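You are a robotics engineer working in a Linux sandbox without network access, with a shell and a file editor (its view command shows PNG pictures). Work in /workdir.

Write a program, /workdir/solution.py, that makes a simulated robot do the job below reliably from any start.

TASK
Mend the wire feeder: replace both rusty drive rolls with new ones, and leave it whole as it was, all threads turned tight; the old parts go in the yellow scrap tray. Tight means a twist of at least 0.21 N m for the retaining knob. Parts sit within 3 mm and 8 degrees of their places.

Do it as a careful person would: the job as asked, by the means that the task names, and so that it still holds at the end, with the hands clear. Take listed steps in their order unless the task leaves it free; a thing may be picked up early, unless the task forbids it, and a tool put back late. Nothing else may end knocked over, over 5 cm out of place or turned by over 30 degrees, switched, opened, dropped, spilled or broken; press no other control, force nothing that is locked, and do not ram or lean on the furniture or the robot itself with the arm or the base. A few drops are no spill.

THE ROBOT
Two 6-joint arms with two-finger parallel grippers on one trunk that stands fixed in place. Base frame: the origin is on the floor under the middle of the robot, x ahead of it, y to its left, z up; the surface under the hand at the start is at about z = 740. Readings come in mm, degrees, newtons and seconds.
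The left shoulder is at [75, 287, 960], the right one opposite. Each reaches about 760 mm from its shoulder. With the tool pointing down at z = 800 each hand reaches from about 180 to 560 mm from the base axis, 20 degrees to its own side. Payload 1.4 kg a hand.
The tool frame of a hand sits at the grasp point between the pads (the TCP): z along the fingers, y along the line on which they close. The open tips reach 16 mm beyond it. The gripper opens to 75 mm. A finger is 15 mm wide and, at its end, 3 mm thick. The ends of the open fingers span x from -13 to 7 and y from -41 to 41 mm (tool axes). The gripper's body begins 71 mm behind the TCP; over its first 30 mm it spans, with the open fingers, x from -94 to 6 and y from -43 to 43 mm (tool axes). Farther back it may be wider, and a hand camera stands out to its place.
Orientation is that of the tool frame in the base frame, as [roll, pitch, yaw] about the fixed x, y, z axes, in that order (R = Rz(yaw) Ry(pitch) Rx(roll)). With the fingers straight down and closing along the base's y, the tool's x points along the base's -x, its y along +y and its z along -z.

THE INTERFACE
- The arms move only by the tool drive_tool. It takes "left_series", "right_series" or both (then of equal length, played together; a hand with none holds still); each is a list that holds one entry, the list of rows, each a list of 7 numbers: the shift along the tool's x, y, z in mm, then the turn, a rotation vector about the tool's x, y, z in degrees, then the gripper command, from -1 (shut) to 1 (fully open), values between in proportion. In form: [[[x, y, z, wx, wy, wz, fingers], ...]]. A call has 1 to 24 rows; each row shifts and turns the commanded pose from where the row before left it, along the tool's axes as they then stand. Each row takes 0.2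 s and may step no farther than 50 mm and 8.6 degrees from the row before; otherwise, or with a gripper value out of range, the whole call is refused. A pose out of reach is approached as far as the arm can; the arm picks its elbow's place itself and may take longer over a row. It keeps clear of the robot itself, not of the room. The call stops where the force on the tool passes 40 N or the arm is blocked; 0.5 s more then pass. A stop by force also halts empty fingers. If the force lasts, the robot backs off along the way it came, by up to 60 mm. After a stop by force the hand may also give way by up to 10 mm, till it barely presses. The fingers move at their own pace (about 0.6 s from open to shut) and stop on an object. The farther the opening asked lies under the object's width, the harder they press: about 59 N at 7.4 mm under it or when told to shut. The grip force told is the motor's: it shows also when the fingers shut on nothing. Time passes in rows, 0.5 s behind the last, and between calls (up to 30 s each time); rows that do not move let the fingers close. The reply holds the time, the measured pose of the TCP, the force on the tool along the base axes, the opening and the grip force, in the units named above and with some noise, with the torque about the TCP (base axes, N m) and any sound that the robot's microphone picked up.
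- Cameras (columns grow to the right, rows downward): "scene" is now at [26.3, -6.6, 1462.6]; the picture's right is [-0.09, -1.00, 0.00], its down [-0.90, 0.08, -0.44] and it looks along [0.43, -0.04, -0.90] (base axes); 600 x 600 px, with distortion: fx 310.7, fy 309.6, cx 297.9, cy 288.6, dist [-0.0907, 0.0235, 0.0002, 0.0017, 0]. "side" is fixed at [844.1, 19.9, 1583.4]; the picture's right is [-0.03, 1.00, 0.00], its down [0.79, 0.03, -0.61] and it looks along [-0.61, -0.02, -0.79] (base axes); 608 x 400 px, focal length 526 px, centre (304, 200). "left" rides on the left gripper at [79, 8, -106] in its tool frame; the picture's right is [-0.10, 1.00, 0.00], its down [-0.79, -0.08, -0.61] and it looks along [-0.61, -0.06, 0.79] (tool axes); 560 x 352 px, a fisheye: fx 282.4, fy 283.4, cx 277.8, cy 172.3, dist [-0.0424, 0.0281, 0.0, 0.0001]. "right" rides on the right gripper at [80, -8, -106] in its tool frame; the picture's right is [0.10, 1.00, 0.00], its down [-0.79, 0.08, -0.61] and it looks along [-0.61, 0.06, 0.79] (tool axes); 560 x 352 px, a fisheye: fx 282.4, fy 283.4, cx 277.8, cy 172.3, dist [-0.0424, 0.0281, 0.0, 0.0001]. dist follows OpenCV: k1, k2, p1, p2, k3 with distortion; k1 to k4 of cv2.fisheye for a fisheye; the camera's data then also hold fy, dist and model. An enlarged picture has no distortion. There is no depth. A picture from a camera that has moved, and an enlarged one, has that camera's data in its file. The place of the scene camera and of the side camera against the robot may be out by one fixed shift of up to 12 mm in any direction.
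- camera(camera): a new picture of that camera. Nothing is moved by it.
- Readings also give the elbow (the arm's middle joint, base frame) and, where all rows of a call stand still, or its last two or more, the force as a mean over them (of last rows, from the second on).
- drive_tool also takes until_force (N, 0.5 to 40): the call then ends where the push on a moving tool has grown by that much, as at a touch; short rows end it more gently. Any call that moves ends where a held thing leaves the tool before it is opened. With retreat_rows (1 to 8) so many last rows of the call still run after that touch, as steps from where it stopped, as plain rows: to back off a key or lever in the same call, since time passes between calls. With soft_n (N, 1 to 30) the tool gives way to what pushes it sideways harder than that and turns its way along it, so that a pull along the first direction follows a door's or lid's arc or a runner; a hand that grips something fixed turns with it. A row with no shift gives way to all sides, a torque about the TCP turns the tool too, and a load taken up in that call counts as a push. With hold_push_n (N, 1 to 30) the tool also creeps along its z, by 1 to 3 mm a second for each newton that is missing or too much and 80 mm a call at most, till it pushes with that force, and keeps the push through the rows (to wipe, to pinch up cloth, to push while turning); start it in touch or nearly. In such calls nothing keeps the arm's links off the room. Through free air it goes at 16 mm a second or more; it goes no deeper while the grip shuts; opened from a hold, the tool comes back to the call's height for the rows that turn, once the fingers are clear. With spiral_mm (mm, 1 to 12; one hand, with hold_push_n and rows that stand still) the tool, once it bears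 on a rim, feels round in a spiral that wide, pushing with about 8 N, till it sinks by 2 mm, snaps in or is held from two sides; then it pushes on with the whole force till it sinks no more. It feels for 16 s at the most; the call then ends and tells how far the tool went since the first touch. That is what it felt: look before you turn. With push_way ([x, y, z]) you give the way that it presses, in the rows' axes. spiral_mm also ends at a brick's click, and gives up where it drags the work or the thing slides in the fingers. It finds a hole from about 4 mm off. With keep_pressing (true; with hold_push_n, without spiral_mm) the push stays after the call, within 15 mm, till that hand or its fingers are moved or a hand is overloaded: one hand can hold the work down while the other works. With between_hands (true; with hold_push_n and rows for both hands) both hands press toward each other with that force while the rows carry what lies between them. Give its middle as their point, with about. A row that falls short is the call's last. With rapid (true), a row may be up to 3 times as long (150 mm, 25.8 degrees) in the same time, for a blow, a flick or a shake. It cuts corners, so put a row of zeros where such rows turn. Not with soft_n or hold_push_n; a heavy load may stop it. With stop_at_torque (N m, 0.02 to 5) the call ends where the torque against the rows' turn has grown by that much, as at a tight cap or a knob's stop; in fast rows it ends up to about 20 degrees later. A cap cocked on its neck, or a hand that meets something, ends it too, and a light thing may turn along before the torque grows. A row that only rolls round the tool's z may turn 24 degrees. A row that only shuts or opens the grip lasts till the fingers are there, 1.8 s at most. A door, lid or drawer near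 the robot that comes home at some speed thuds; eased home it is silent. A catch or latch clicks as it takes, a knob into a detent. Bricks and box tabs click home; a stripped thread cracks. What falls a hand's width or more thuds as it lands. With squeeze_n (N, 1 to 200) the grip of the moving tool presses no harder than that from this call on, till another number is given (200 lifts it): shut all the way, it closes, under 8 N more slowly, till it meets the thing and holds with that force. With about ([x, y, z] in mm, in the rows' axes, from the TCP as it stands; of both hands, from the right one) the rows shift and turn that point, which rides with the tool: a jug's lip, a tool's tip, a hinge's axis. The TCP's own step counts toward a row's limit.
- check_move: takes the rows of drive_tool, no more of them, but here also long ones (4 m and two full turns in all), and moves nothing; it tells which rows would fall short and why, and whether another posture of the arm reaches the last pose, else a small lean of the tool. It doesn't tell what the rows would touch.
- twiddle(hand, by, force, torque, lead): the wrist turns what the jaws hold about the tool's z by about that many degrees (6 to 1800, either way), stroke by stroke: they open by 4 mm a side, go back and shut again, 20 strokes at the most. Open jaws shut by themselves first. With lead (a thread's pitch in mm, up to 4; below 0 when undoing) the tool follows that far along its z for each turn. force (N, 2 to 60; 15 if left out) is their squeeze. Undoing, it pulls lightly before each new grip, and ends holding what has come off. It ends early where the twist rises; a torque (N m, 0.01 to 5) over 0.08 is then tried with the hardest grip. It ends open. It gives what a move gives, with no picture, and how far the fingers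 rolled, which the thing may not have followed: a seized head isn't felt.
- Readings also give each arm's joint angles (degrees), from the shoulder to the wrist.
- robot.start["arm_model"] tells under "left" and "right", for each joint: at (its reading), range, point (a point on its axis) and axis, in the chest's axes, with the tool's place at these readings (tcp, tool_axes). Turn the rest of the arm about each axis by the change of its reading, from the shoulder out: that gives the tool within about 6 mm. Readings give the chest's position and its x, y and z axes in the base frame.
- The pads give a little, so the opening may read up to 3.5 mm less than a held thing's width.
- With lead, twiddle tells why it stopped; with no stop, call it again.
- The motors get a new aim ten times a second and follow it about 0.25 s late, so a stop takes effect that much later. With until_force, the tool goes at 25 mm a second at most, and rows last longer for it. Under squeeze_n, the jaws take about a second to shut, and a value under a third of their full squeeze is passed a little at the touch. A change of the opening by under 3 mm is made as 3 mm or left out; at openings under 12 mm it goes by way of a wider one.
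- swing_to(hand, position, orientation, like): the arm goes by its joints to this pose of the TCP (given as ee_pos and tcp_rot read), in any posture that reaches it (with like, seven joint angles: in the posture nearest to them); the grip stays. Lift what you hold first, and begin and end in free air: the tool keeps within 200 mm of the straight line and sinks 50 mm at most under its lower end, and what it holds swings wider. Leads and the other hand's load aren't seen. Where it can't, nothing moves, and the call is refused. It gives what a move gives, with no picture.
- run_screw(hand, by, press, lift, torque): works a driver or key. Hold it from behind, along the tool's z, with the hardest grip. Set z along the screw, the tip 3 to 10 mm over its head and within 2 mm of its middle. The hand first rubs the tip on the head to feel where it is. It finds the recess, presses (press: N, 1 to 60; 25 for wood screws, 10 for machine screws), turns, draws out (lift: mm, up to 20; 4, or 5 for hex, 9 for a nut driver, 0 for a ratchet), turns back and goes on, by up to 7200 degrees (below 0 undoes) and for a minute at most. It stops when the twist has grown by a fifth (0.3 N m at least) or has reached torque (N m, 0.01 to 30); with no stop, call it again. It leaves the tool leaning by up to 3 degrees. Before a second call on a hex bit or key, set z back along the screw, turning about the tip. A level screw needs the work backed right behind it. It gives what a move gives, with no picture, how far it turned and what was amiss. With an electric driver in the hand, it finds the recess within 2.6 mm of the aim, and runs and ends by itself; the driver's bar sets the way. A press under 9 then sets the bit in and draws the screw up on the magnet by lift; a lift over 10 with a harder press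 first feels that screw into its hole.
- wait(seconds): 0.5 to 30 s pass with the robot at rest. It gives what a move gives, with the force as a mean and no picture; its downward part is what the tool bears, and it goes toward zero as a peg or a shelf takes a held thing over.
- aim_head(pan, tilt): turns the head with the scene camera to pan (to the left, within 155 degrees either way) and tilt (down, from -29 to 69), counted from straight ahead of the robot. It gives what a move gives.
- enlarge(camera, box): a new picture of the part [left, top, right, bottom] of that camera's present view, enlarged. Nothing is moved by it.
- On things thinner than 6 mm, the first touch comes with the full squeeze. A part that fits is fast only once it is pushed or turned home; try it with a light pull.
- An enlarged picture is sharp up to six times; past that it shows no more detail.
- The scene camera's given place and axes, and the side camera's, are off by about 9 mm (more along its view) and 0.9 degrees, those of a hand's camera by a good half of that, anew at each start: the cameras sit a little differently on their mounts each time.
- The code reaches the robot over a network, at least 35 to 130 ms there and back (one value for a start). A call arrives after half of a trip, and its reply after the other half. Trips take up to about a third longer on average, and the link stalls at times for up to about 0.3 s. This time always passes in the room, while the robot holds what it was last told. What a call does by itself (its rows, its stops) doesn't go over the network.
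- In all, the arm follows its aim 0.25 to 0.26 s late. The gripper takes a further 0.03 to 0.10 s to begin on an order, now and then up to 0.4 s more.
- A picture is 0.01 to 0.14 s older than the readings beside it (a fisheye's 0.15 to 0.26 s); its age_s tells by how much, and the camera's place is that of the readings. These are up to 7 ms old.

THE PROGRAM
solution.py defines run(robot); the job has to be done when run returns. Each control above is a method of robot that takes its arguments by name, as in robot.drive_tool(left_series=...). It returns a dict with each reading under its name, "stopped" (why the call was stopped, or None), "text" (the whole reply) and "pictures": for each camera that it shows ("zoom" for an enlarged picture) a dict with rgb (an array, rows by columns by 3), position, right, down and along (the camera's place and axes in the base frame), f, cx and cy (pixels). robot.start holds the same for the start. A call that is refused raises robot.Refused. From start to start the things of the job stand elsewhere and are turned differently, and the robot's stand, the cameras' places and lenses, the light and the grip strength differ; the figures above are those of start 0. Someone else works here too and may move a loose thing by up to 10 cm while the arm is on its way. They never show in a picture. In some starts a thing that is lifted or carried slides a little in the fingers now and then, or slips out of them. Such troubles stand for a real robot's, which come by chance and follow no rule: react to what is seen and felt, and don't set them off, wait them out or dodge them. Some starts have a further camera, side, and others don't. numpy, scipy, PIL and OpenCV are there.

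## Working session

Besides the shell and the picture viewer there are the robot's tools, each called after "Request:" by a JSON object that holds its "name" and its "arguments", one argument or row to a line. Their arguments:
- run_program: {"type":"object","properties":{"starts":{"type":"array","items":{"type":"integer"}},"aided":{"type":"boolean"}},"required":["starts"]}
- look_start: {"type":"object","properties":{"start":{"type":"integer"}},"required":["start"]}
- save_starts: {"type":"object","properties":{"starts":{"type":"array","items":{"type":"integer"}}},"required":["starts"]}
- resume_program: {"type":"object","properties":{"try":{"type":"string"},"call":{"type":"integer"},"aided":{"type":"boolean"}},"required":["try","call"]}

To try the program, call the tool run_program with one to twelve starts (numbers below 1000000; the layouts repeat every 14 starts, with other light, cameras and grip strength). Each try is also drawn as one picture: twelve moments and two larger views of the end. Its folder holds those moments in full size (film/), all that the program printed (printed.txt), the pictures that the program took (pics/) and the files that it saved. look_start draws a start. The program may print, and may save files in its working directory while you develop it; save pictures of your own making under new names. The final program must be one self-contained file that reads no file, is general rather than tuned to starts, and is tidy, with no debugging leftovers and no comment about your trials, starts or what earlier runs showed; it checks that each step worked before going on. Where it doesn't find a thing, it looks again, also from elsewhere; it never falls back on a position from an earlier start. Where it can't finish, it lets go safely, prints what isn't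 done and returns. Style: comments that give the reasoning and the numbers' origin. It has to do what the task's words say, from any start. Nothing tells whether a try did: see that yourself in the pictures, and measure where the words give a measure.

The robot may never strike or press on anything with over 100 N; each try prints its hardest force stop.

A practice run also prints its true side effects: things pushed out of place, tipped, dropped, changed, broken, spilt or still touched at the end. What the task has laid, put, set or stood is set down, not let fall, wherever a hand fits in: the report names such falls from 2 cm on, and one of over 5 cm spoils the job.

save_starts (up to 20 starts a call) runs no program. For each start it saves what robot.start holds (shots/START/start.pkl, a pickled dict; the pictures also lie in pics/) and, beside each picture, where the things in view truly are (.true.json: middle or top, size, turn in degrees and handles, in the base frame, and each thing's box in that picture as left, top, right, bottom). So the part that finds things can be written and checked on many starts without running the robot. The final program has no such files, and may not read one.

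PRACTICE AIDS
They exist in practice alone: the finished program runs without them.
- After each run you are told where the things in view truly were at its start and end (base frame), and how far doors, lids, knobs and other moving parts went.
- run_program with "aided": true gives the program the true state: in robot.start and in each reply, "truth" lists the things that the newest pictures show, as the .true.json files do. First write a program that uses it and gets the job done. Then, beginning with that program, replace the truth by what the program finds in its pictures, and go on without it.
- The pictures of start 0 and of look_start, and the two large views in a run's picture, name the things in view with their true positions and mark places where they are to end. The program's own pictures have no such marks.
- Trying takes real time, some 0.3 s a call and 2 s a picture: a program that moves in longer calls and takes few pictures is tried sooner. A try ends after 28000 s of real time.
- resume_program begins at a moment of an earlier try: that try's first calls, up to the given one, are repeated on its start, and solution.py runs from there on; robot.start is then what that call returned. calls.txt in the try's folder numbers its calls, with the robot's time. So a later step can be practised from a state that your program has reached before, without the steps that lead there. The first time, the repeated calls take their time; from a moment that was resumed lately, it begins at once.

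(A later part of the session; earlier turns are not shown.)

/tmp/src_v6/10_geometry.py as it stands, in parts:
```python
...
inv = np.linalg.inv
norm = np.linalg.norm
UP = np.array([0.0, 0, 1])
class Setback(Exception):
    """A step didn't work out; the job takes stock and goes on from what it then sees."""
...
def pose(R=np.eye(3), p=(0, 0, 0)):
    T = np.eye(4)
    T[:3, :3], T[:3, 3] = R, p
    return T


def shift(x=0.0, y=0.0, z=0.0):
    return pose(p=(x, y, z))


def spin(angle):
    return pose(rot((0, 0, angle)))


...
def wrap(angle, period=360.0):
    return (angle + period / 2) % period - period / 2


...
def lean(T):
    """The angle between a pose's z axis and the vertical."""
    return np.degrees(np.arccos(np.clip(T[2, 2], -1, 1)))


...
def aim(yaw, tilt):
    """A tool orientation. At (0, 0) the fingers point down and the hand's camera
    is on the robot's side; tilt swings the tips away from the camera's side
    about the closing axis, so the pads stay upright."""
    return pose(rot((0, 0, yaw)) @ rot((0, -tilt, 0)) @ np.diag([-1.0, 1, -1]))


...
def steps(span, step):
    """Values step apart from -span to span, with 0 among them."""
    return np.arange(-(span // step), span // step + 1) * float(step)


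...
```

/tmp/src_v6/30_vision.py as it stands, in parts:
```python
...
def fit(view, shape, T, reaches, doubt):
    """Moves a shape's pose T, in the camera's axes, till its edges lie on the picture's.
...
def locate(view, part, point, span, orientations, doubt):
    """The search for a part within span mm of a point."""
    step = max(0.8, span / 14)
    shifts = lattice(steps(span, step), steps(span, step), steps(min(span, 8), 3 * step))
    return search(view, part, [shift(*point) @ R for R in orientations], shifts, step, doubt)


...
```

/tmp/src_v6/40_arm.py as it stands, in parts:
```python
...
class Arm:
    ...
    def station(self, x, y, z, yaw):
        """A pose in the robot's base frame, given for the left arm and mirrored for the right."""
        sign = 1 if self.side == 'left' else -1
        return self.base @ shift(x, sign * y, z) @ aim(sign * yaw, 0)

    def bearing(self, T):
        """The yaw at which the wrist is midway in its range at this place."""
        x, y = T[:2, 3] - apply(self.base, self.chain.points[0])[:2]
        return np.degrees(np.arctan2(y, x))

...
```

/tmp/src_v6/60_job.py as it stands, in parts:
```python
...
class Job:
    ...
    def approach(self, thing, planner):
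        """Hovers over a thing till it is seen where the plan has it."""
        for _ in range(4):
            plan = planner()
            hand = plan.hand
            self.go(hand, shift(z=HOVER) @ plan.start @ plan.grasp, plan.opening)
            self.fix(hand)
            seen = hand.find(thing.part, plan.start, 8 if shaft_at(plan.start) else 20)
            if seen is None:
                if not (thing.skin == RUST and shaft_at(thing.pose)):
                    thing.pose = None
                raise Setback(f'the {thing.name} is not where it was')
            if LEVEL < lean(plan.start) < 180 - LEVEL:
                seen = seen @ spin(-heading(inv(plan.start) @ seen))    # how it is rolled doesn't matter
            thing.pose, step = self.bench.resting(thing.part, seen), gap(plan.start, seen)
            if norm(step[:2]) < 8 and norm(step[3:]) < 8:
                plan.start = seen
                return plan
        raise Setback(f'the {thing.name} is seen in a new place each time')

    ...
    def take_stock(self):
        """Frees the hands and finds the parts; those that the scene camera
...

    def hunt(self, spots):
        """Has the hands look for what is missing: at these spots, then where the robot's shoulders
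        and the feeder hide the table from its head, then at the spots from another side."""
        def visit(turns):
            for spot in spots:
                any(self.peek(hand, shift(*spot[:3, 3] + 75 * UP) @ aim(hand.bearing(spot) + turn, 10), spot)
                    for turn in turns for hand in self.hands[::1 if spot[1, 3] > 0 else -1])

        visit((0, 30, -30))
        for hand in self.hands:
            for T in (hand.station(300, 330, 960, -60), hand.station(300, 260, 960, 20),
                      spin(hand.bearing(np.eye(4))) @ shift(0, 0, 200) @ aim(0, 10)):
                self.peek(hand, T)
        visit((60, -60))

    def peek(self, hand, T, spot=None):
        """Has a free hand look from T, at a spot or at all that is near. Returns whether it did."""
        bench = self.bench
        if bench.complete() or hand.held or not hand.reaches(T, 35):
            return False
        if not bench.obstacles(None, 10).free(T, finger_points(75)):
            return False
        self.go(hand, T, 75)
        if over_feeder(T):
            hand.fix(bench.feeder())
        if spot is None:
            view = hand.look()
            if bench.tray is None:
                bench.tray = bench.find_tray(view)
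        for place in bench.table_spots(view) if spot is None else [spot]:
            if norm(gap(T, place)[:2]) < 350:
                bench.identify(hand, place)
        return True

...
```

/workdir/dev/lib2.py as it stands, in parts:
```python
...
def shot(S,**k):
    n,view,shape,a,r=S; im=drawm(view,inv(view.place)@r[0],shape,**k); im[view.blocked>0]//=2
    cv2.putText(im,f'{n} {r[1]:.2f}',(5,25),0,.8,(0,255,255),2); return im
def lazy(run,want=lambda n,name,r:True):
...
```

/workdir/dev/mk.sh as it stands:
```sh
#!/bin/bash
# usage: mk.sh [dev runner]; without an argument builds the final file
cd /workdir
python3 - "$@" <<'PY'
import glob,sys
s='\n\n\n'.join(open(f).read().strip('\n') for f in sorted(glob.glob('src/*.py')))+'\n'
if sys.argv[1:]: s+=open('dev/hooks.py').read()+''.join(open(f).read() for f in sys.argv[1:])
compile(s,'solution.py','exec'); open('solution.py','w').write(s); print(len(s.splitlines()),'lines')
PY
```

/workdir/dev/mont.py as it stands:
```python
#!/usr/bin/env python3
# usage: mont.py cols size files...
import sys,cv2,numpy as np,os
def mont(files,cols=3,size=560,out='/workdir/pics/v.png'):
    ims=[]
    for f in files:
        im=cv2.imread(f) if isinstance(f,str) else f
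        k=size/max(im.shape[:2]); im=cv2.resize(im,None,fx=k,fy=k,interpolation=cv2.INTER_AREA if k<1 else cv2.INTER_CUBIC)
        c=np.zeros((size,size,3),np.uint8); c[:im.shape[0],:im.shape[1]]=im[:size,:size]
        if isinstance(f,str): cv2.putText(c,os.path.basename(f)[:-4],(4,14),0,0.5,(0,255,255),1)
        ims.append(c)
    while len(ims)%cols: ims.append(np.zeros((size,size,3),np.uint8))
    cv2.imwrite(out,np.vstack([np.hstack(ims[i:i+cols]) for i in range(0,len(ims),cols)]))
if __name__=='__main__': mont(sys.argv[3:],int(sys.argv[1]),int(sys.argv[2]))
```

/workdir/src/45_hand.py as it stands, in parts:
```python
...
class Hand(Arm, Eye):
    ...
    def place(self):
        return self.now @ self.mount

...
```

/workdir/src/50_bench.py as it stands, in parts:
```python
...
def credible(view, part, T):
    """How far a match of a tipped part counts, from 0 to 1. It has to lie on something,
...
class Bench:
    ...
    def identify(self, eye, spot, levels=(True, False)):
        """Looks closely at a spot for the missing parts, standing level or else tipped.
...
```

```bash
cd /workdir && cat src/35_table.py; cat dev/t40.py dev/lib2.py; ls runs/043_start149/pics | head -80
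```

```text
# ---------------------------------------------------------------- the table from above

CELL = 2.0
XS, YS = steps(400, CELL), steps(700, CELL)


def cells(points):
    """The map's rows and columns at these places."""
    index = np.round((points[..., :2] - [XS[0], YS[0]]) / CELL)
    return np.clip(index, 0, [len(XS) - 1, len(YS) - 1]).astype(np.int32)


def disc(radius):
    return cv2.getStructuringElement(cv2.MORPH_ELLIPSE, (2 * int(round(radius / CELL)) + 1,) * 2)


class Map:
    """A picture redrawn from straight above, as if all in it lay at the height z.
    What lies behind the prisms counts as not seen."""

    def __init__(self, view, z, prisms=()):
        Q = apply(inv(view.place), lattice(XS, YS, [z])).reshape(len(XS), len(YS), 3)
        pixels = view.pixels(Q)
        self.z, self.rgb = z, sample(view.smooth, pixels)
        hidden = cv2.dilate(sample(view.paint(inv(view.place), prisms), pixels, cv2.INTER_NEAREST), disc(4)) > 0
        self.seen = view.clear(pixels) & (Q[..., 2] > 0.3 * norm(Q, axis=2)) & ~hidden
        tint = tints(self.rgb)
        self.red, self.yellow = tint[..., 0] > 0.24, tint[..., 1] > 0.18
        # The cameras' casts differ, so the table's colour is taken from the picture itself.
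        around = self.seen & ~self.yellow & (abs(XS[:, None]) < 150) & (abs(YS) < 450)
        table = np.median(tint[around], axis=0) if around.any() else np.zeros(2)
        self.odd = (norm(tint - table, axis=2) > 0.045) & ~self.yellow
        # Whatever is wider than any part: the leaflet, the floor.
        self.bulk = cv2.morphologyEx(np.uint8(self.odd & ~hidden), cv2.MORPH_OPEN, disc(32)) > 0

    def spots(self, mask, size, on, off, least, unseen=0.4):
        """The poses, best first, where mask is set on one band and not on another, if given.

        The bands are in mm outside the outline of a circle (size is its radius) or of a
        rectangle (size is its two sides). What isn't seen counts with the share unseen.
        """
        mask = np.where(self.seen, mask, unseen).astype(np.float32)
        is_round = np.isscalar(size)
        side = steps((size if is_round else norm(size) / 2) + 35, CELL)
        turns, scores = [0] if is_round else np.arange(-90, 90, 3), []
        for turn in turns:
            uv = abs(apply(spin(-turn), lattice(side, side))[:, :2]).reshape(len(side), len(side), 2)
            outside = norm(uv, axis=2) - size if is_round else (uv - np.array(size) / 2).max(2)
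            bands = [(outside >= low) & (outside <= high) for low, high in filter(None, (on, off))]
            scores.append(cv2.filter2D(mask, -1, sum(sign * band / band.sum() for sign, band in zip((1, -1), bands))))
        best, poses = np.max(scores, axis=0), []
        while best.max() > least and len(poses) < 20:
            i, j = np.unravel_index(best.argmax(), best.shape)
            turn = turns[np.argmax([score[i, j] for score in scores])]
            poses.append(shift(XS[i], YS[j], self.z) @ spin(turn))
            cv2.circle(best, (int(j), int(i)), int(1.5 * np.max(size) / CELL), 0, -1)
        return poses


# ---------------------------------------------------------------- what a hand may run into

def finger_points(opening):
    sections = np.vstack([np.linspace(a, b, 6) for a, b in zip(FINGER, FINGER[1:])])
    return np.array([(x, sign * (opening / 2 + y), z) for z, back, front, thick in sections
                     for x in np.linspace(back, front, 8) for y in (0, thick) for sign in (1, -1)])


# In tool axes: the gripper's body as the task gives it, the wrist, and the camera on its stalk.
BODY = np.vstack([lattice(np.linspace(-94, 6, 8), np.linspace(-43, 43, 7), (-71, -105)),
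                  lattice((-90, -50, -10), (-40, 0, 40), (-150, -220)),
                  lattice((72, 100), (-22, 0, 22), (-98, -128))])


class Obstacles:
    """The heights of everything on the table, grown by a margin; a hand that
    is free at a pose is also free all the way up from it."""

    def __init__(self, prisms, wall, margin):
        heights = wall * np.float32(LEAFLET_TOP)
        for outline, _, top, _ in sorted(prisms, key=lambda prism: prism[2]):
            cv2.fillPoly(heights, [cells(outline)[:, ::-1].copy()], float(top))
        self.margin = margin
        self.near, self.far = cv2.dilate(heights, disc(margin)), cv2.dilate(heights, disc(margin + 8))

    def headroom(self, T, fingers):
        """How far a hand with these points at its end could sink from T."""
        tips, body = apply(T, fingers), apply(T, BODY)
        return min((tips[:, 2] - self.near[tuple(cells(tips).T)]).min() + 0.5,
                   (body[:, 2] - self.far[tuple(cells(body).T)]).min() - self.margin - 6)

    def free(self, T, fingers):
        return self.headroom(T, fingers) > 0
import sys,re
# story of a run: steps, drops, rescues, true poses of knobs / rolls
def tshort(l,kind):
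    return ' | '.join(m for m in re.findall(r'(?:rusty drive roll|drive roll|retaining knob) \[[^\]]*\] y[-\d.]+ t\d+',l) if kind in m).replace('.0','').replace('retaining knob','K').replace('rusty drive roll','Ru').replace('drive roll','N')
kind=sys.argv[2]
for l in open(f'/workdir/runs/{sys.argv[1]}/log.txt'):
    l=l.rstrip()
    if l.startswith('TRUTH'): print('      T',tshort(l,kind))
    elif l.startswith('====='): print(l)
    elif l.startswith(('DROP','!!!!!')) or 'RESCUE' in l: print('   ',l[:170])
    elif 'identify' in l and ' True ' in l and kind.split()[0] in l and 'scene' not in l: print('   ',l[:170])
import sys,os,glob,pickle,time; sys.path.insert(0,'/workdir/dev')
from mont import mont
for f in sorted(glob.glob('/workdir/src/*.py')): exec(compile(open(f).read(),f,'exec'))
exec(compile(open('/workdir/dev/hooks.py').read(),'/workdir/dev/hooks.py','exec'))
def drawm(view,T,shape,R=2,gamma=.7):
    im=(255*(view.rgb[...,::-1]/255.)**gamma).astype(np.uint8).copy()
    P,tg,n,found=shape.match(view,T,R); u=view.pixels(apply(T,P)); e=((tg-u)*n).sum(1)
    for p,x,s in zip(u,e,found): cv2.circle(im,tuple((p*8).round().astype(int)),8,(0,255,0) if abs(x)<1 and s else (255,0,255),-1,cv2.LINE_AA,3)
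    return im
def traced(tap):
    g=globals(); g['OFFLINE']=True; g['TAP']=tap; exec(compile(open('/workdir/dev/hooks2.py').read(),'/workdir/dev/hooks2.py','exec'),g)
def searches(run):
    out=[]
    with open(f'/workdir/runs/{run}/searches.pkl','rb') as f:
        while True:
            try: n,lens,place,b,name,a,r=pickle.load(f)
            except (EOFError,pickle.UnpicklingError): break
            lens['rgb']=cv2.imdecode(np.frombuffer(lens['rgb'],np.uint8),1); v=View(lens,place); v.blocked=np.unpackbits(b)[:v.blocked.size].reshape(v.blocked.shape)
            out.append((n,v,globals()[name.upper()],a,r))
    return out
def shot(S,**k):
    n,view,shape,a,r=S; im=drawm(view,inv(view.place)@r[0],shape,**k); im[view.blocked>0]//=2
    cv2.putText(im,f'{n} {r[1]:.2f}',(5,25),0,.8,(0,255,255),2); return im
def lazy(run,want=lambda n,name,r:True):
    with open(f'/workdir/runs/{run}/searches.pkl','rb') as f:
        while True:
            try: n,lens,place,b,name,a,r=pickle.load(f)
            except (EOFError,pickle.UnpicklingError): break
            if not want(n,name,r): continue
            lens['rgb']=cv2.imdecode(np.frombuffer(lens['rgb'],np.uint8),1); v=View(lens,place); v.blocked=np.unpackbits(b)[:v.blocked.size].reshape(v.blocked.shape)
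            yield (n,v,globals()[name.upper()],a,r)
000_left.json
000_left.png
000_right.json
000_right.png
000_scene.json
000_scene.png
000_side.json
000_side.png
005_scene.json
005_scene.png
006_zoom.json
006_zoom.png
007_zoom.json
007_zoom.png
008_scene.json
008_scene.png
009_zoom.json
009_zoom.png
010_zoom.json
010_zoom.png
014_zoom.json
014_zoom.png
016_zoom.json
016_zoom.png
019_zoom.json
019_zoom.png
021_zoom.json
021_zoom.png
028_zoom.json
028_zoom.png
030_zoom.json
030_zoom.png
033_zoom.json
033_zoom.png
035_zoom.json
035_zoom.png
038_zoom.json
038_zoom.png
039_zoom.json
039_zoom.png
085_zoom.json
085_zoom.png
086_zoom.json
086_zoom.png
095_zoom.json
095_zoom.png
096_zoom.json
096_zoom.png
138_scene.json
138_scene.png
139_zoom.json
139_zoom.png
140_zoom.json
140_zoom.png
141_zoom.json
141_zoom.png
142_zoom.json
142_zoom.png
143_zoom.json
143_zoom.png
144_zoom.json
144_zoom.png
145_zoom.json
145_zoom.png
146_zoom.json
146_zoom.png
147_zoom.json
147_zoom.png
148_zoom.json
148_zoom.png
149_zoom.json
149_zoom.png
150_zoom.json
150_zoom.png
151_zoom.json
151_zoom.png
152_zoom.json
152_zoom.png
153_zoom.json
153_zoom.png
```

```bash
cd /workdir && cat > dev/t50.py <<'EOF'
exec(open('/workdir/dev/lib2.py').read())
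ims=[]
for S in lazy('043_start149',lambda n,name,r:n in(113,128,185) and name=='knob'):
    n,view,shape,a,r=S
    print(n,np.round(r[0][:3,3],1),round(lean(r[0])),round(r[1],2),round(credible(view,shape,r[0]),2))
    if r[1]>.42 or n==185: ims.append(shot(S,gamma=.5))
ims=[cv2.resize(i,(400,400)) for i in ims[:12]]
while len(ims)%4: ims.append(ims[0]*0)
cv2.imwrite('/tmp/a.png',np.vstack([np.hstack(ims[i:i+4]) for i in range(0,len(ims),4)]))
EOF
python3 dev/t50.py; sed -n 95,190p src/20_shapes.py
```

```text
113 [-93.7 -38.3  10.2] 0 0.48 1.0
113 [-85.  -34.7  -9. ] 179 0.48 0.0
128 [-93.1 -34.5  11.4] 1 0.36 1.0
128 [-94.5 -32.9   8.2] 179 0.39 1.0
128 [-96.4 -33.   11.9] 23 0.39 1.0
128 [-92.7 -31.4   8.3] 46 0.4 1.0
128 [-86.3 -28.5   1.3] 67 0.48 0.0
128 [-91.7 -32.6  10.2] 91 0.59 1.0
128 [-91.3 -36.2  14.6] 112 0.46 0.0
128 [-92.6 -30.8  10.8] 132 0.42 1.0
128 [-94.4 -29.2   6.8] 158 0.35 1.0
185 [-94.4 -40.8   3.2] 1 0.41 1.0
185 [-88.  -34.9  10.5] 179 0.33 1.0
185 [-88.9 -35.7  16.4] 23 0.37 1.0
185 [-94.4 -44.8   0.8] 44 0.38 0.0
185 [-91.4 -42.    8.7] 65 0.44 0.0
185 [-90.1 -35.1  16.1] 90 0.4 0.0
185 [-91.  -42.6   8. ] 115 0.39 0.0
185 [-92.7 -37.7  13.8] 135 0.44 1.0
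185 [-88.6 -34.6  17.7] 156 0.32 1.0
        families that lean alike. A roll is the same either way up."""
        for angle in np.arange(0, 91 if self.flats is None else 181, 22.5):
            if level and not angle % 180:
                yield [tipped(turn, angle) for turn in steps(self.period / 2, 7.5)]
            elif not level and angle % 180:
                yield [tipped(way, angle) @ spin(turn) for way in range(0, 360, 15) for turn in (0, self.period / 2)]

    def edges(self, view, T):
        eye = inv(T)[:3, 3]
        one, other = self.facing(eye)
        k = np.flatnonzero(self.rim & (one | other))
        # An edge is hidden if its line of sight runs through the part.
        rays = eye - self.points[k]
        rays /= norm(rays, axis=1)[:, None]
        probes = self.points[k] + np.array([0, 1, 2, 4, 7, 11, 16])[:, None, None] * rays
        radius, z = norm(probes[..., :2], axis=2), probes[..., 2]
        solid = np.any([(z > bottom) & (z < top) & (radius < norm(outline, axis=1).min() - 0.3)
                        for outline, bottom, top, _ in self.prisms[:-1]], axis=0)
        k = k[~(solid & (radius > norm(self.prisms[-1][0][0]))).any(0)]
        return (self.points[k], *view.across(T, self.points[k], self.along[k]))

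    def match(self, view, T, reach):
        points, pixels, normals = view.in_sight(self.edges(view, T))
        offset, found = peaks(norm(slopes(view.even, pixels, normals, reach), axis=2), 1.2)
        return points, pixels + offset[:, None] * normals, normals, found


# ---------------------------------------------------------------- dimensions
# All were fitted to close-up pictures from many sides, to about 0.2 mm. Places are in
# the feeder's frame: the origin is on the table, midway under the two shafts; x runs
# from the feeder's front to its back, y to the left.

TABLE_Z = 740.0                 # in the robot's base frame, as the task gives it
SHAFT_Y = 34.0
BODY_TOP, PLATE_TOP, HEX_TOP, STUD_TOP = 52.0, 58.0, 82.3, 92.0
ROLL_SEAT, KNOB_SEAT = 77.0, 95.0       # the heights of the parts' middles when fitted
PITCH = 1.25                    # M8, right-handed; the knob is off after 6 turns
TRAY_SIZE, TRAY_FLOOR, TRAY_RIM = (150.0, 130.0), 4.0, 30.0
LEAFLET_TOP = 265.0
BODY_OUTLINE = rect(-61, 102, -122, 122)
PLATE_POINTS = lattice(np.linspace(-45, 75, 9), np.linspace(-75, 75, 9), [PLATE_TOP])


def cog(x, y, teeth, root, tip, phase):
    """A gear's outline. A tooth takes 0.72 of the pitch at its foot and 0.26 at its crest."""
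    a = np.radians(phase + (np.arange(teeth)[:, None] + [-.36, -.13, .13, .36]).ravel() * 360 / teeth)
    return np.c_[x, y] + np.tile([root, tip, tip, root], teeth)[:, None] * np.c_[np.cos(a), np.sin(a)]


def feeder_prisms():
    """The feeder without rolls and knobs."""
    prisms = [(BODY_OUTLINE, 0, BODY_TOP, RED),
              (rect(-53.1, 94.4, -104.9, 104.9), 56.5, 57, PLATE),      # plate, as its rounded edge shows
              (rect(-6, 46, -154, -122), 0, 50, PLAIN),                 # torch socket
              (rect(-46, -20, -146, 146), 0, 6, PLAIN),                 # feet
              (cog(-21, 0, 16, 15.1, 17.95, 2.8), 58.9, 66.1, DARK)]    # pinion
    for y, half in ((0, 3.75), (90, 6.75), (-90, 6.75)):                # wire guides and their tubes
        prisms += [(rect(14.85, 26.2, y - half, y + half), 58.4, 80.7, DARK),
                   (rect(18, 23, y - half - 7, y + half + 7), 74, 79.7, PLAIN)]
    for side in (1, -1):
        y = side * SHAFT_Y
        lever = apply(shift(48.9, side * 88) @ spin(side * -52), raised(rect(-10, 47, -8, 8), 0))[:, :2]
        prisms += [(cog(0, y, 22, 21.55, 24.4, 10.2), 58.9, 66.1, DARK),
                   (circle(0, y, 14, 24), 66.1, 71, STEEL),             # the roll's seat
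                   (circle(0, y, 10.2, 6, 30), 71, HEX_TOP, PLAIN),
                   (circle(0, y, 4.3, 8), HEX_TOP, STUD_TOP, PLAIN),
                   (lever, 58, 70.2, PLATE),                            # the idler's lever, pivot and roll
                   (circle(48.9, side * 88, 5, 12), 70.2, 72.4, DARK),
                   (circle(77.5, side * 51.3, 16.5, 16), 60, 82, PLAIN)]
    return prisms


def knob_outline():
    a = np.arange(64) * np.pi / 32
    return (13.95 + np.cos(8 * a))[:, None] * np.c_[np.cos(a), np.sin(a)]


# The outline of a finger as its hand's camera sees it, in tool axes, with y counted
# outward from the pad: down the slanting back, across the tip and up the front.
FINGER_EDGE = np.array([[-47.4, 2, -31.5], [-17.6, 0, 1.3], [-5.1, 0, 15.4], [5, 0, 15.3],
                        [5.9, 2.6, 16], [6, 7.5, -12.1], [5.9, 20.7, -43.5]])

# Its sections: z, x from and to, and the thickness.
FINGER = np.array([[16, -5, 6, 3], [-13, -32, 6, 8.5], [-44, -62, 6, 21], [-57, -94, 7, 28]])

# The bore is 0.4 mm wider all round than the shaft, and turns 5 degrees either way on it.
ROLL = Part('roll', [(circle(0, 0, 19.37), -4.5, 6, STEEL), (circle(0, 0, 20), 2.8, 5.4, STEEL),
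                     (circle(0, 0, 20), -1.15, 1.15, STEEL), (circle(0, 0, 20), -5.4, -2.8, STEEL),
                     (circle(0, 0, 10.66, 6, 30)[::-1], -6, 6, STEEL)],
            period=60, flats=None, width=39.2, pad=(-1.5, 0, 11), tips=-5, rights=60)
# Each pad bears on two of the eight lobes, so the knob can't rock in the grip.
KNOB = Part('knob', [(knob_outline(), -3.7, 11.7, DARK), (circle(0, 0, 12.45, 32), -12, -1, STEEL),
                     (circle(0, 0, 4.45, 24)[::-1], -12, 11.7, DARK)],
            period=45, flats=22.5, width=27, pad=(-3, 0, 8), tips=-5, rights=35)
```

View /tmp/a.png

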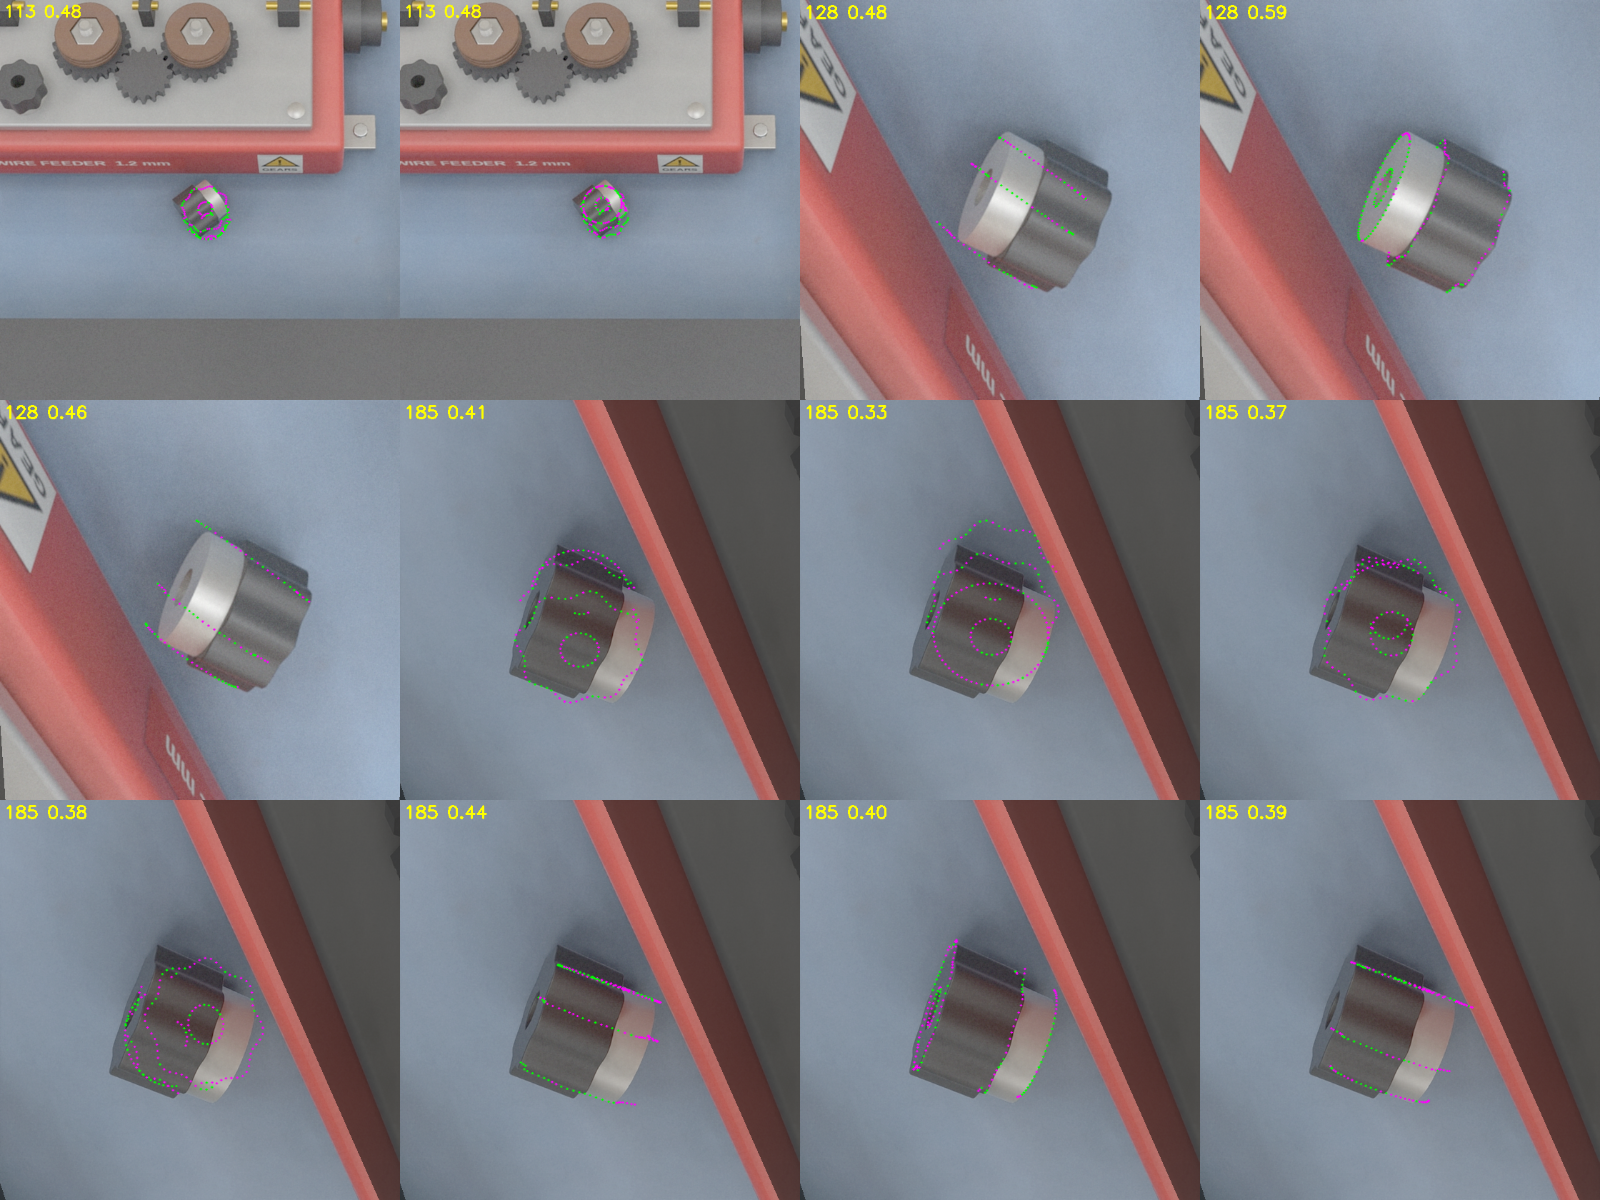

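```bash
cd /workdir && cat dev/ed.py; grep -n "def wrap" -A4 src/10_geometry.py; python3 - <<'EOF'
import sys; sys.path.insert(0,'dev')
p='/workdir/src/60_job.py'
s=open(p).read()
old=s[s.index("    def hunt(self, spots):"):s.index("    def peek(self, hand, T, spot=None):")]
new='''    def hunt(self, spots):
        """Has the hands look for what is missing: at these spots, then where the robot's shoulders
        and the feeder hide the table from its head, then at the spots from two more sides. A lying
        part shows too few edges from either flank, so opposite sides count as one."""
        sides = [[] for _ in spots]

        def visit():
            for spot, taken in zip(spots, sides):
                for turn, hand in product(sorted(steps(90, 30), key=abs), self.hands[::1 if spot[1, 3] > 0 else -1]):
                    yaw = hand.bearing(spot) + turn
                    if (all(abs(wrap(yaw - other, 180)) > 40 for other in taken)
                            and self.peek(hand, shift(*spot[:3, 3] + 75 * UP) @ aim(yaw, 10), spot)):
                        taken.append(yaw)
                        break

        visit()
        for hand in self.hands:
            for T in (hand.station(300, 330, 960, -60), hand.station(300, 260, 960, 20),
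                      spin(hand.bearing(np.eye(4))) @ shift(0, 0, 200) @ aim(0, 10)):
                self.peek(hand, T)
        visit()
        visit()

'''
s=s.replace(old,new)
old='''                    thing.pose = None
                raise Setback(f'the {thing.name} is not where it was')
'''
new='''                    thing.pose = None
                    self.bench.identify(hand, plan.start)   # it may be there, but tipped
                raise Setback(f'the {thing.name} is not where it was')
'''
assert old in s
s=s.replace(old,new)
open(p,'w').write(s)
EOF
cat > dev/x1.py <<'EOF'
RESUME=('043_start140',579)
EOF
dev/mk.sh dev/hooks2.py dev/main.py dev/x1.py; sed -n 575,582p runs/043_start140/calls.txt | cut -c1-150
```

```text
def edit(p,*pairs):
    p='/workdir/'+p; s=open(p).read()
    for a,b in pairs:
        assert s.count(a)==1,(p,a,s.count(a)); s=s.replace(a,b)
    open(p,'w').write(s)
def between(p,a,b):
    s=open('/workdir/'+p).read(); i=s.index(a); return s[i:s.index(b,i)] if b else s[i:]
84:def wrap(angle, period=360.0):
85-    return (angle + period / 2) % period - period / 2
86-
87-
88-def heading(T):
2116 lines
575 1425.8 s enlarge
576 1425.9 s enlarge
577 1433.7 s drive_tool
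578 1433.8 s enlarge
579 1433.9 s enlarge
580 1445.4 s drive_tool
581 1447.8 s drive_tool
582 1453.3 s drive_tool
```

Request:
{"name": "resume_program", "arguments": {
  "try": "043_start140",
  "call": 579,
  "aided": true
}}

```text
start 140: the program ran to its end; ended at 3296 s after 770 calls; force stops 0; side effects: none; picture: runs/044_start140/film.png
truly, at the start (base frame, mm): drive roll middle [317.0, 221.0, 746.0], turned 124.0 degrees; drive roll middle [286.0, -4.0, 746.0], turned -72.0 degrees; retaining knob middle [395.0, 34.0, 835.0], turned -90.0 degrees; retaining knob middle [395.0, -34.0, 835.0], turned -90.0 degrees; rusty drive roll middle [395.0, 34.0, 817.0], turned -90.0 degrees; rusty drive roll middle [395.0, -34.0, 817.0], turned -90.0 degrees; feeder scrap top [374.0, -261.0, 744.0], turned -51.0 degrees; yellow scrap tray middle [374.0, -261.0, 755.0], turned -51.0 degrees
truly, at the end (base frame, mm): drive roll middle [395.0, -34.0, 817.0], turned -90.0 degrees; drive roll middle [395.0, 34.0, 817.0], turned -30.0 degrees; retaining knob middle [395.0, 34.0, 835.0], turned -1.0 degrees; retaining knob middle [395.0, -34.0, 835.0], turned -95.0 degrees; rusty drive roll middle [195.0, 88.0, 760.0], turned 94.0 degrees; rusty drive roll middle [389.0, -287.0, 750.0], turned -141.0 degrees; feeder scrap top [374.0, -262.0, 744.0], turned -51.0 degrees; yellow scrap tray middle [374.0, -262.0, 755.0], turned -51.0 degrees; wire feeder leaflet middle [640.0, 100.0, 873.0], turned -90.0 degrees
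Setback in picking up a fallen new roll: the new roll is not where it was.
Not done: finding a rusty roll.
```

```bash
cd /workdir && python3 dev/t40.py 044_start140 drive | cut -c1-220; cat > dev/x1.py <<'EOF'
def stock(job): job.take_stock()
RESUME=('043_start149',105,stock)
EOF
dev/mk.sh dev/hooks2.py dev/main.py dev/x1.py; sed -n 103,107p runs/043_start149/calls.txt | cut -c1-150
```

```text
===== [579] finding the feeder
===== [579] picking up a fallen new roll
    [579 0s]  __init__ RESCUE new roll left [-0.5 34.4 83.2] h-27.0 l0.0 tool [-2.  34.5 94.2] yaw-4 t0 tilt -0 end [-119.6  -78.5   17. ] yaw-105 t0 tilt -0 lean 0
    !!!!! SETBACK Setback('the new roll is not where it was') ['rescue', 'approach']
      T N [396, 35, 823] y91 t15 | N [286, -4, 746] y-72 t0 | Ru [195, 88, 760] y94 t89 | Ru [389, -287, 750] y-141 t0
===== [585] taking stock
      T N [396, 35, 823] y91 t15 | N [286, -4, 746] y-72 t0 | Ru [195, 88, 760] y94 t89 | Ru [389, -287, 750] y-141 t0
===== [744] picking up a fallen new roll
    [744 1901s]  __init__ RESCUE new roll left [ 0.5 35.2 83.5] h60.3 l15.1 tool [-0.3 33.9 96. ] yaw56 t0 tilt 0 end [-119.6  -78.5   23.5] yaw-105 t0 tilt -0 lean 15
      T N [273, -78, 746] y-67 t0 | N [286, -4, 746] y-72 t0 | Ru [195, 88, 760] y94 t89 | Ru [389, -287, 750] y-141 t0
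===== [1015] fitting the left new roll
      T N [273, -78, 746] y-67 t0 | N [395, 34, 817] y-30 t0 | Ru [195, 88, 760] y94 t89 | Ru [389, -287, 750] y-141 t0
===== [1044] fitting the right new roll
      T N [395, -34, 817] y-90 t0 | N [395, 34, 817] y-30 t0 | Ru [195, 88, 760] y94 t89 | Ru [389, -287, 750] y-141 t0
===== [1088] fitting the left knob
      T N [395, -34, 817] y-90 t0 | N [395, 34, 817] y-30 t0 | Ru [195, 88, 760] y94 t89 | Ru [389, -287, 750] y-141 t0
===== [1182] fitting the right knob
      T N [395, -34, 817] y-90 t0 | N [395, 34, 817] y-30 t0 | Ru [195, 88, 760] y94 t89 | Ru [389, -287, 750] y-141 t0
===== [1286] emptying the hands
      T N [395, -34, 817] y-90 t0 | N [395, 34, 817] y-30 t0 | Ru [195, 88, 760] y94 t89 | Ru [389, -287, 750] y-141 t0
===== [1286] checking the work
      T N [395, -34, 817] y-90 t0 | N [395, 34, 817] y-30 t0 | Ru [195, 88, 760] y94 t89 | Ru [389, -287, 750] y-141 t0
===== [1318] emptying the hands
      T N [395, -34, 817] y-90 t0 | N [395, 34, 817] y-30 t0 | Ru [195, 88, 760] y94 t89 | Ru [389, -287, 750] y-141 t0
===== [1318] checking the work
      T N [395, -34, 817] y-90 t0 | N [395, 34, 817] y-30 t0 | Ru [195, 88, 760] y94 t89 | Ru [389, -287, 750] y-141 t0
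2117 lines
103 200.4 s drive_tool
104 201.7 s drive_tool
105 204.4 s drive_tool
106 205.3 s drive_tool
107 206.3 s drive_tool
```

Request:
{"name": "resume_program", "arguments": {
  "try": "043_start149",
  "call": 105,
  "aided": true
}}

```text
start 149: the program ran to its end; ended at 1621 s after 482 calls; force stops 0; side effects: none; picture: runs/045_start149/film.png
truly, at the start (base frame, mm): drive roll middle [387.0, 270.0, 746.0], turned 171.0 degrees; drive roll middle [251.0, 384.0, 746.0], turned 38.0 degrees; retaining knob middle [345.0, 134.0, 835.0], turned -90.0 degrees; retaining knob middle [345.0, 66.0, 835.0], turned -90.0 degrees; rusty drive roll middle [345.0, 134.0, 817.0], turned -90.0 degrees; rusty drive roll middle [345.0, 66.0, 817.0], turned -90.0 degrees; feeder scrap top [246.0, -158.0, 744.0], turned -83.0 degrees; yellow scrap tray middle [246.0, -158.0, 755.0], turned -83.0 degrees; wire feeder leaflet middle [582.0, 7.0, 873.0], turned -105.0 degrees
truly, at the end (base frame, mm): drive roll middle [345.0, 66.0, 817.0], turned 150.0 degrees; drive roll middle [345.0, 134.0, 817.0], turned -90.0 degrees; retaining knob middle [345.0, 134.0, 835.0], turned -91.0 degrees; retaining knob middle [255.0, 65.0, 754.0], turned -141.0 degrees; rusty drive roll middle [245.0, -127.0, 750.0], turned -114.0 degrees; rusty drive roll middle [253.0, -191.0, 750.0], turned -54.0 degrees; feeder scrap top [246.0, -158.0, 744.0], turned -83.0 degrees; yellow scrap tray middle [246.0, -158.0, 755.0], turned -83.0 degrees; wire feeder leaflet middle [582.0, 7.0, 873.0], turned -105.0 degrees
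Not done: picking up a fallen knob; fitting the right knob.
```

```bash
cd /workdir && python3 dev/t40.py 045_start149 knob | cut -c1-220 | head -50; cat runs/045_start149/printed.txt
```

```text
===== [105] finding the feeder
      T K [311, 173, 810] y180 t0 | K [255, 65, 754] y-141 t90
===== [247] scrapping the left rusty roll
      T K [311, 173, 810] y180 t0 | K [255, 65, 754] y-141 t90
===== [267] scrapping the right rusty roll
      T K [311, 173, 810] y180 t0 | K [255, 65, 754] y-141 t90
===== [292] fitting the left new roll
      T K [311, 173, 810] y180 t0 | K [255, 65, 754] y-141 t90
===== [338] fitting the right new roll
      T K [311, 173, 810] y180 t0 | K [255, 65, 754] y-141 t90
===== [364] fitting the left knob
      T K [345, 134, 835] y-91 t0 | K [255, 65, 754] y-141 t90
===== [453] emptying the hands
      T K [345, 134, 835] y-91 t0 | K [255, 65, 754] y-141 t90
===== [453] checking the work
      T K [345, 134, 835] y-91 t0 | K [255, 65, 754] y-141 t90
===== [568] emptying the hands
      T K [345, 134, 835] y-91 t0 | K [255, 65, 754] y-141 t90
===== [568] checking the work
    [587 1620s]  identify right spot [-86. -36.  10.] True knob [-90.9 -34.5  15. ] h-140.8 l90.1 s35 s35 s41 s41 s52 s80 s48 s42 s37
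      T K [345, 134, 835] y-91 t0 | K [255, 65, 754] y-141 t90
Not done: picking up a fallen knob; fitting the right knob.
```

```bash
cd /workdir && grep -B1 "identify \(left\|right\) spot \[ *-8[0-9]\. *-3[0-9]" runs/045_start149/log.txt | cut -c1-200; cat > dev/t50.py <<'EOF'
exec(open('/workdir/dev/lib2.py').read())
ims={}
for S in lazy('045_start149',lambda n,name,r: name=='knob' and norm(r[0][:2,3]-(-90,-35))<15):
    n,view,shape,a,r=S
    if abs(lean(a[0][0])-90)<3:
        print(n,np.round(r[0][:3,3],1),round(lean(r[0])),round(r[1],2),round(credible(view,shape,r[0]),2))
        ims[n]=shot(S,gamma=.5)
ims=[cv2.resize(i,(400,400)) for i in list(ims.values())[:12]]
while len(ims)%4: ims.append(ims[0]*0)
cv2.imwrite('/tmp/a.png',np.vstack([np.hstack(ims[i:i+4]) for i in range(0,len(ims),4)]))
EOF
python3 dev/t50.py; sed -n 1,95p src/20_shapes.py
```

```text
[127 232s] r travel [-87.2 -36.6  83.2] yaw62 t10 miss[ 1.  1.  2. -0. -0.  0.] w75.1 (2 calls)
[128 232s]  identify right spot [-86. -36.  10.] False  s38 s35 s36 s43 s46 s59 s43 s38 s37
--
[471 1103s] r travel [-88.  -36.5  85.2] yaw62 t10 miss[ 2.  1. -0. -0. -0.  0.] w74.9 (2 calls)
[472 1103s]  identify right spot [-86. -36.  10.] False  s38 s34 s34 s48 s46 s37 s43 s43 s37
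--
[586 1620s] r travel [-88.7 -35.6  84.7] yaw62 t10 miss[ 3. -0.  0.  0. -0.  0.] w74.9 (2 calls)
[587 1620s]  identify right spot [-86. -36.  10.] True knob [-90.9 -34.5  15. ] h-140.8 l90.1 s35 s35 s41 s41 s52 s80 s48 s42 s37
128 [-91.1 -33.4  10.9] 90 0.59 1.0
472 [-92.1 -35.9  16.7] 90 0.37 1.0
587 [-90.9 -34.5  13.9] 90 0.8 1.0
# ---------------------------------------------------------------- shapes

# What a surface looks like. PLAIN things only hide others.
DARK, RED, PLATE, STEEL, RUST, PLAIN = range(1, 7)


class Shape:
    """Prisms (outline, bottom, top, skin) along z, and points on their edges.

    Each point knows its edge's direction and the two faces that meet there, which
    tells from where it is seen. A clockwise outline is a hole.
    """

    def __init__(self, prisms, spacing):
        self.prisms, rows = prisms, []

        def add(points, *columns):
            rows.append(np.hstack([points] + [np.ones((len(points), 1)) * c for c in columns]))

        for outline, bottom, top, skin in prisms:
            if skin in (RED, PLAIN):
                continue
            sides = np.roll(outline, -1, 0) - outline
            lengths = norm(sides, axis=1)
            along = raised(sides / lengths[:, None], 0)
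            outward = np.cross(along, UP)
            counts = np.maximum(1, np.round(lengths / spacing)).astype(int)
            k = np.repeat(np.arange(len(outline)), counts)
            shares = np.concatenate([(np.arange(n) + 0.5) / n for n in counts])
            rim = outline[k] + sides[k] * shares[:, None]
            add(raised(rim, top), along[k], UP, outward[k], [skin, True])
            add(raised(rim, bottom), along[k], -UP, outward[k], [skin, True])
            for z in np.linspace(bottom, top, int((top - bottom) / spacing) + 1)[1:-1]:
                add(raised(outline, z), UP, np.roll(outward, 1, 0), outward, [skin, False])
        rows = np.vstack(rows)
        self.points, self.along, self.face, self.other = (rows[:, i:i + 3] for i in (0, 3, 6, 9))
        self.skin, self.rim = rows[:, 12].astype(int), rows[:, 13] > 0

    def facing(self, eye):
        to_eye = eye - self.points
        return (to_eye * self.face).sum(1) > 0, (to_eye * self.other).sum(1) > 0


class Fixture(Shape):
    """A shape seen from above, known by its outlines and the colours on their two sides."""

    # For the skin inside and the skin outside: the mix of red, green and blue that rises outward.
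    CONTRASTS = {(DARK, PLATE): (0, 1, 0), (PLATE, RED): (1, -1, 0), (STEEL, DARK): (0, -1, 0),
                 (RUST, PLATE): (-1, 1, 0), (RUST, DARK): (-1, 1, 0)}

    def edges(self, view, T):
        """The edge points that show at pose T, with their pixels, normals and colour mixes."""
        one, other = self.facing(inv(T)[:3, 3])
        k = np.flatnonzero(one != other)
        pixels, normals = view.across(T, self.points[k], self.along[k])
        outward = view.pixels(apply(T, self.points[k] + 0.1 * (self.face[k] + self.other[k]))) - pixels
        normals *= np.sign((outward * normals).sum(1))[:, None]
        probes = pixels + np.array([-1.5, 2, 3.5])[:, None, None] * normals
        inside, near, far = sample(view.paint(T, self.prisms), probes, cv2.INTER_NEAREST)
        mix = np.zeros((len(k), 3))
        for (a, b), colour in self.CONTRASTS.items():
            mix[(self.skin[k] == a) & (inside == a) & (near == b) & (far == b)] = colour
        use = mix.any(1)
        return self.points[k[use]], pixels[use], normals[use], mix[use]

    def match(self, view, T, reach):
        points, pixels, normals, mix = view.in_sight(self.edges(view, T))
        offset, found = peaks((slopes(view.smooth, pixels, normals, reach) * mix[:, None]).sum(2), 2.5)
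        return points, pixels + offset[:, None] * normals, normals, found


class Part(Shape):
    """A loose part, about round, with its bore as the last prism. It is known by all
    its edges, whatever their colour: steel mirrors the room, and anything may lie behind.

    period is the turn after which it looks the same. The pads hold it at the yaw flats,
    where the opening reads width; the tool's point pad is then on its axis, and the
    finger tips reach down to tips. Let go with a lean of up to rights, it tips upright.
    """

    def __init__(self, name, prisms, period, flats, width, pad, tips, rights):
        super().__init__(prisms, 1.2)
        self.name, self.period, self.flats, self.rights = name, period, flats, rights
        self.width, self.pad, self.tips = width, np.array(pad, float), tips
        self.radius, self.half = norm(self.points[:, :2], axis=1).max(), self.points[:, 2].max()
        self.hull = np.vstack([raised(circle(0, 0, self.radius, 16), z) for z in (-self.half, self.half)])

    def grasp(self, yaw, tilt):
        """The tool's pose, in the part's axes, that holds it upright."""
        T = aim(yaw, tilt) @ shift(*-self.pad)
        return shift(z=self.tips - apply(T, FINGER_EDGE)[:, 2].min()) @ T

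    def postures(self, level):
        """The orientations in which it may stand level, or else lie tipped, in
        families that lean alike. A roll is the same either way up."""
```

View /tmp/a.png

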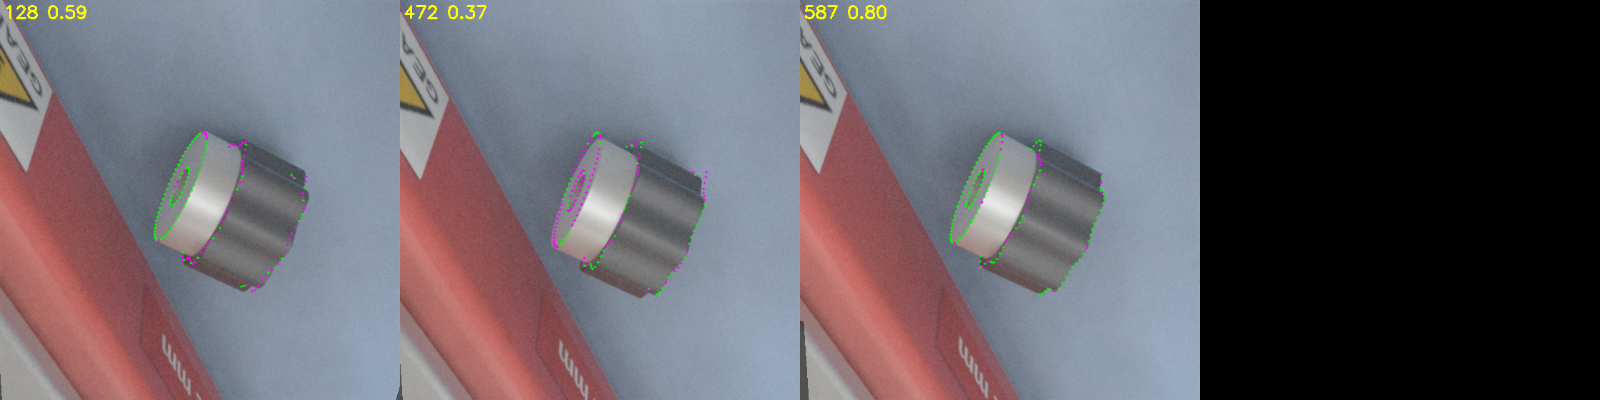

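```bash
cd /workdir && cat > dev/t51.py <<'EOF'
exec(open('/workdir/dev/lib2.py').read())
def polishA(view,shape,T,share,doubt):
    T=inv(view.place)@T
    for k in range(3):
        T2,s2=fit(view,shape,T,(10,7,5,3,2,2),doubt)
        if s2>share: T,share=T2,s2
        else: break
    return view.place@T,share
def polishB(view,shape,T,share,doubt):
    T=inv(view.place)@T
    best=(T,share)
    for a in steps(shape.period/2,7.5)[1:]:
        r=fit(view,shape,T@spin(a),(10,7,5,3,2,2),doubt)
        if r[1]>best[1]: best=r
    return view.place@best[0],best[1]
def polishC(view,shape,T,share,doubt):
    R=pose(T[:3,:3])
    r=locate(view,shape,T[:3,3],4,[spin(w)@R@spin(a) for w in (-8,-4,0,4,8) for a in steps(shape.period/2,7.5)[1:]],doubt)
    return max([r,(T,share)],key=lambda r:r[1])
for run in ('043_start149','045_start149'):
  for S in lazy(run,lambda n,name,r: name=='knob' and norm(r[0][:2,3]-(-90,-35))<15 and 80<lean(r[0])<100):
    n,view,shape,a,r=S
    out=[]
    for f in (polishA,polishB,polishC):
        t=time.time(); T,s=f(view,shape,*r,a[3]); out.append(f'{s:.2f} z{T[2,3]:.1f} {time.time()-t:.1f}s')
    print(run,n,round(r[1],2),out)
EOF
python3 dev/t51.py; ls -d runs/04[0-5]* runs/03[5-9]* | tr '\n' ' '; du -sh runs; df -h /workdir | tail -1
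```

```text
043_start149 128 0.59 ['0.77 z13.2 0.0s', '0.77 z13.2 0.1s', '0.75 z13.2 0.2s']
043_start149 185 0.4 ['0.78 z16.5 0.0s', '0.78 z16.5 0.0s', '0.78 z16.5 0.2s']
043_start149 270 0.39 ['0.78 z14.6 0.0s', '0.76 z14.6 0.1s', '0.78 z14.6 0.2s']
043_start149 329 0.45 ['0.45 z15.9 0.0s', '0.45 z15.9 0.0s', '0.74 z15.9 0.2s']
043_start149 557 0.42 ['0.42 z6.7 0.0s', '0.42 z6.7 0.0s', '0.78 z15.5 0.2s']
043_start149 609 0.74 ['0.74 z16.4 0.0s', '0.76 z16.4 0.0s', '0.76 z16.5 0.2s']
043_start149 655 0.69 ['0.80 z14.3 0.0s', '0.80 z14.3 0.0s', '0.79 z14.3 0.2s']
045_start149 128 0.59 ['0.76 z13.3 0.0s', '0.76 z13.3 0.0s', '0.77 z13.2 0.2s']
045_start149 472 0.37 ['0.76 z14.5 0.0s', '0.77 z14.5 0.0s', '0.78 z14.5 0.2s']
045_start149 587 0.8 ['0.80 z14.0 0.0s', '0.81 z14.0 0.0s', '0.81 z14.0 0.2s']
runs/035_start133 runs/036_start133 runs/037_start122 runs/038_start118 runs/039_start124 runs/040_start200 runs/040_start201 runs/040_start202 runs/040_start203 runs/040_start204 runs/040_start205 runs/040_start206 runs/040_start207 runs/040_start208 runs/040_start209 runs/040_start210 runs/040_start211 runs/041_start133 runs/041_start208 runs/042_start208 runs/043_start140 runs/043_start142 runs/043_start144 runs/043_start147 runs/043_start149 runs/043_start151 runs/044_start140 runs/045_start149 29G	runs
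/dev/vda        252G   31G   51G  38% /
```

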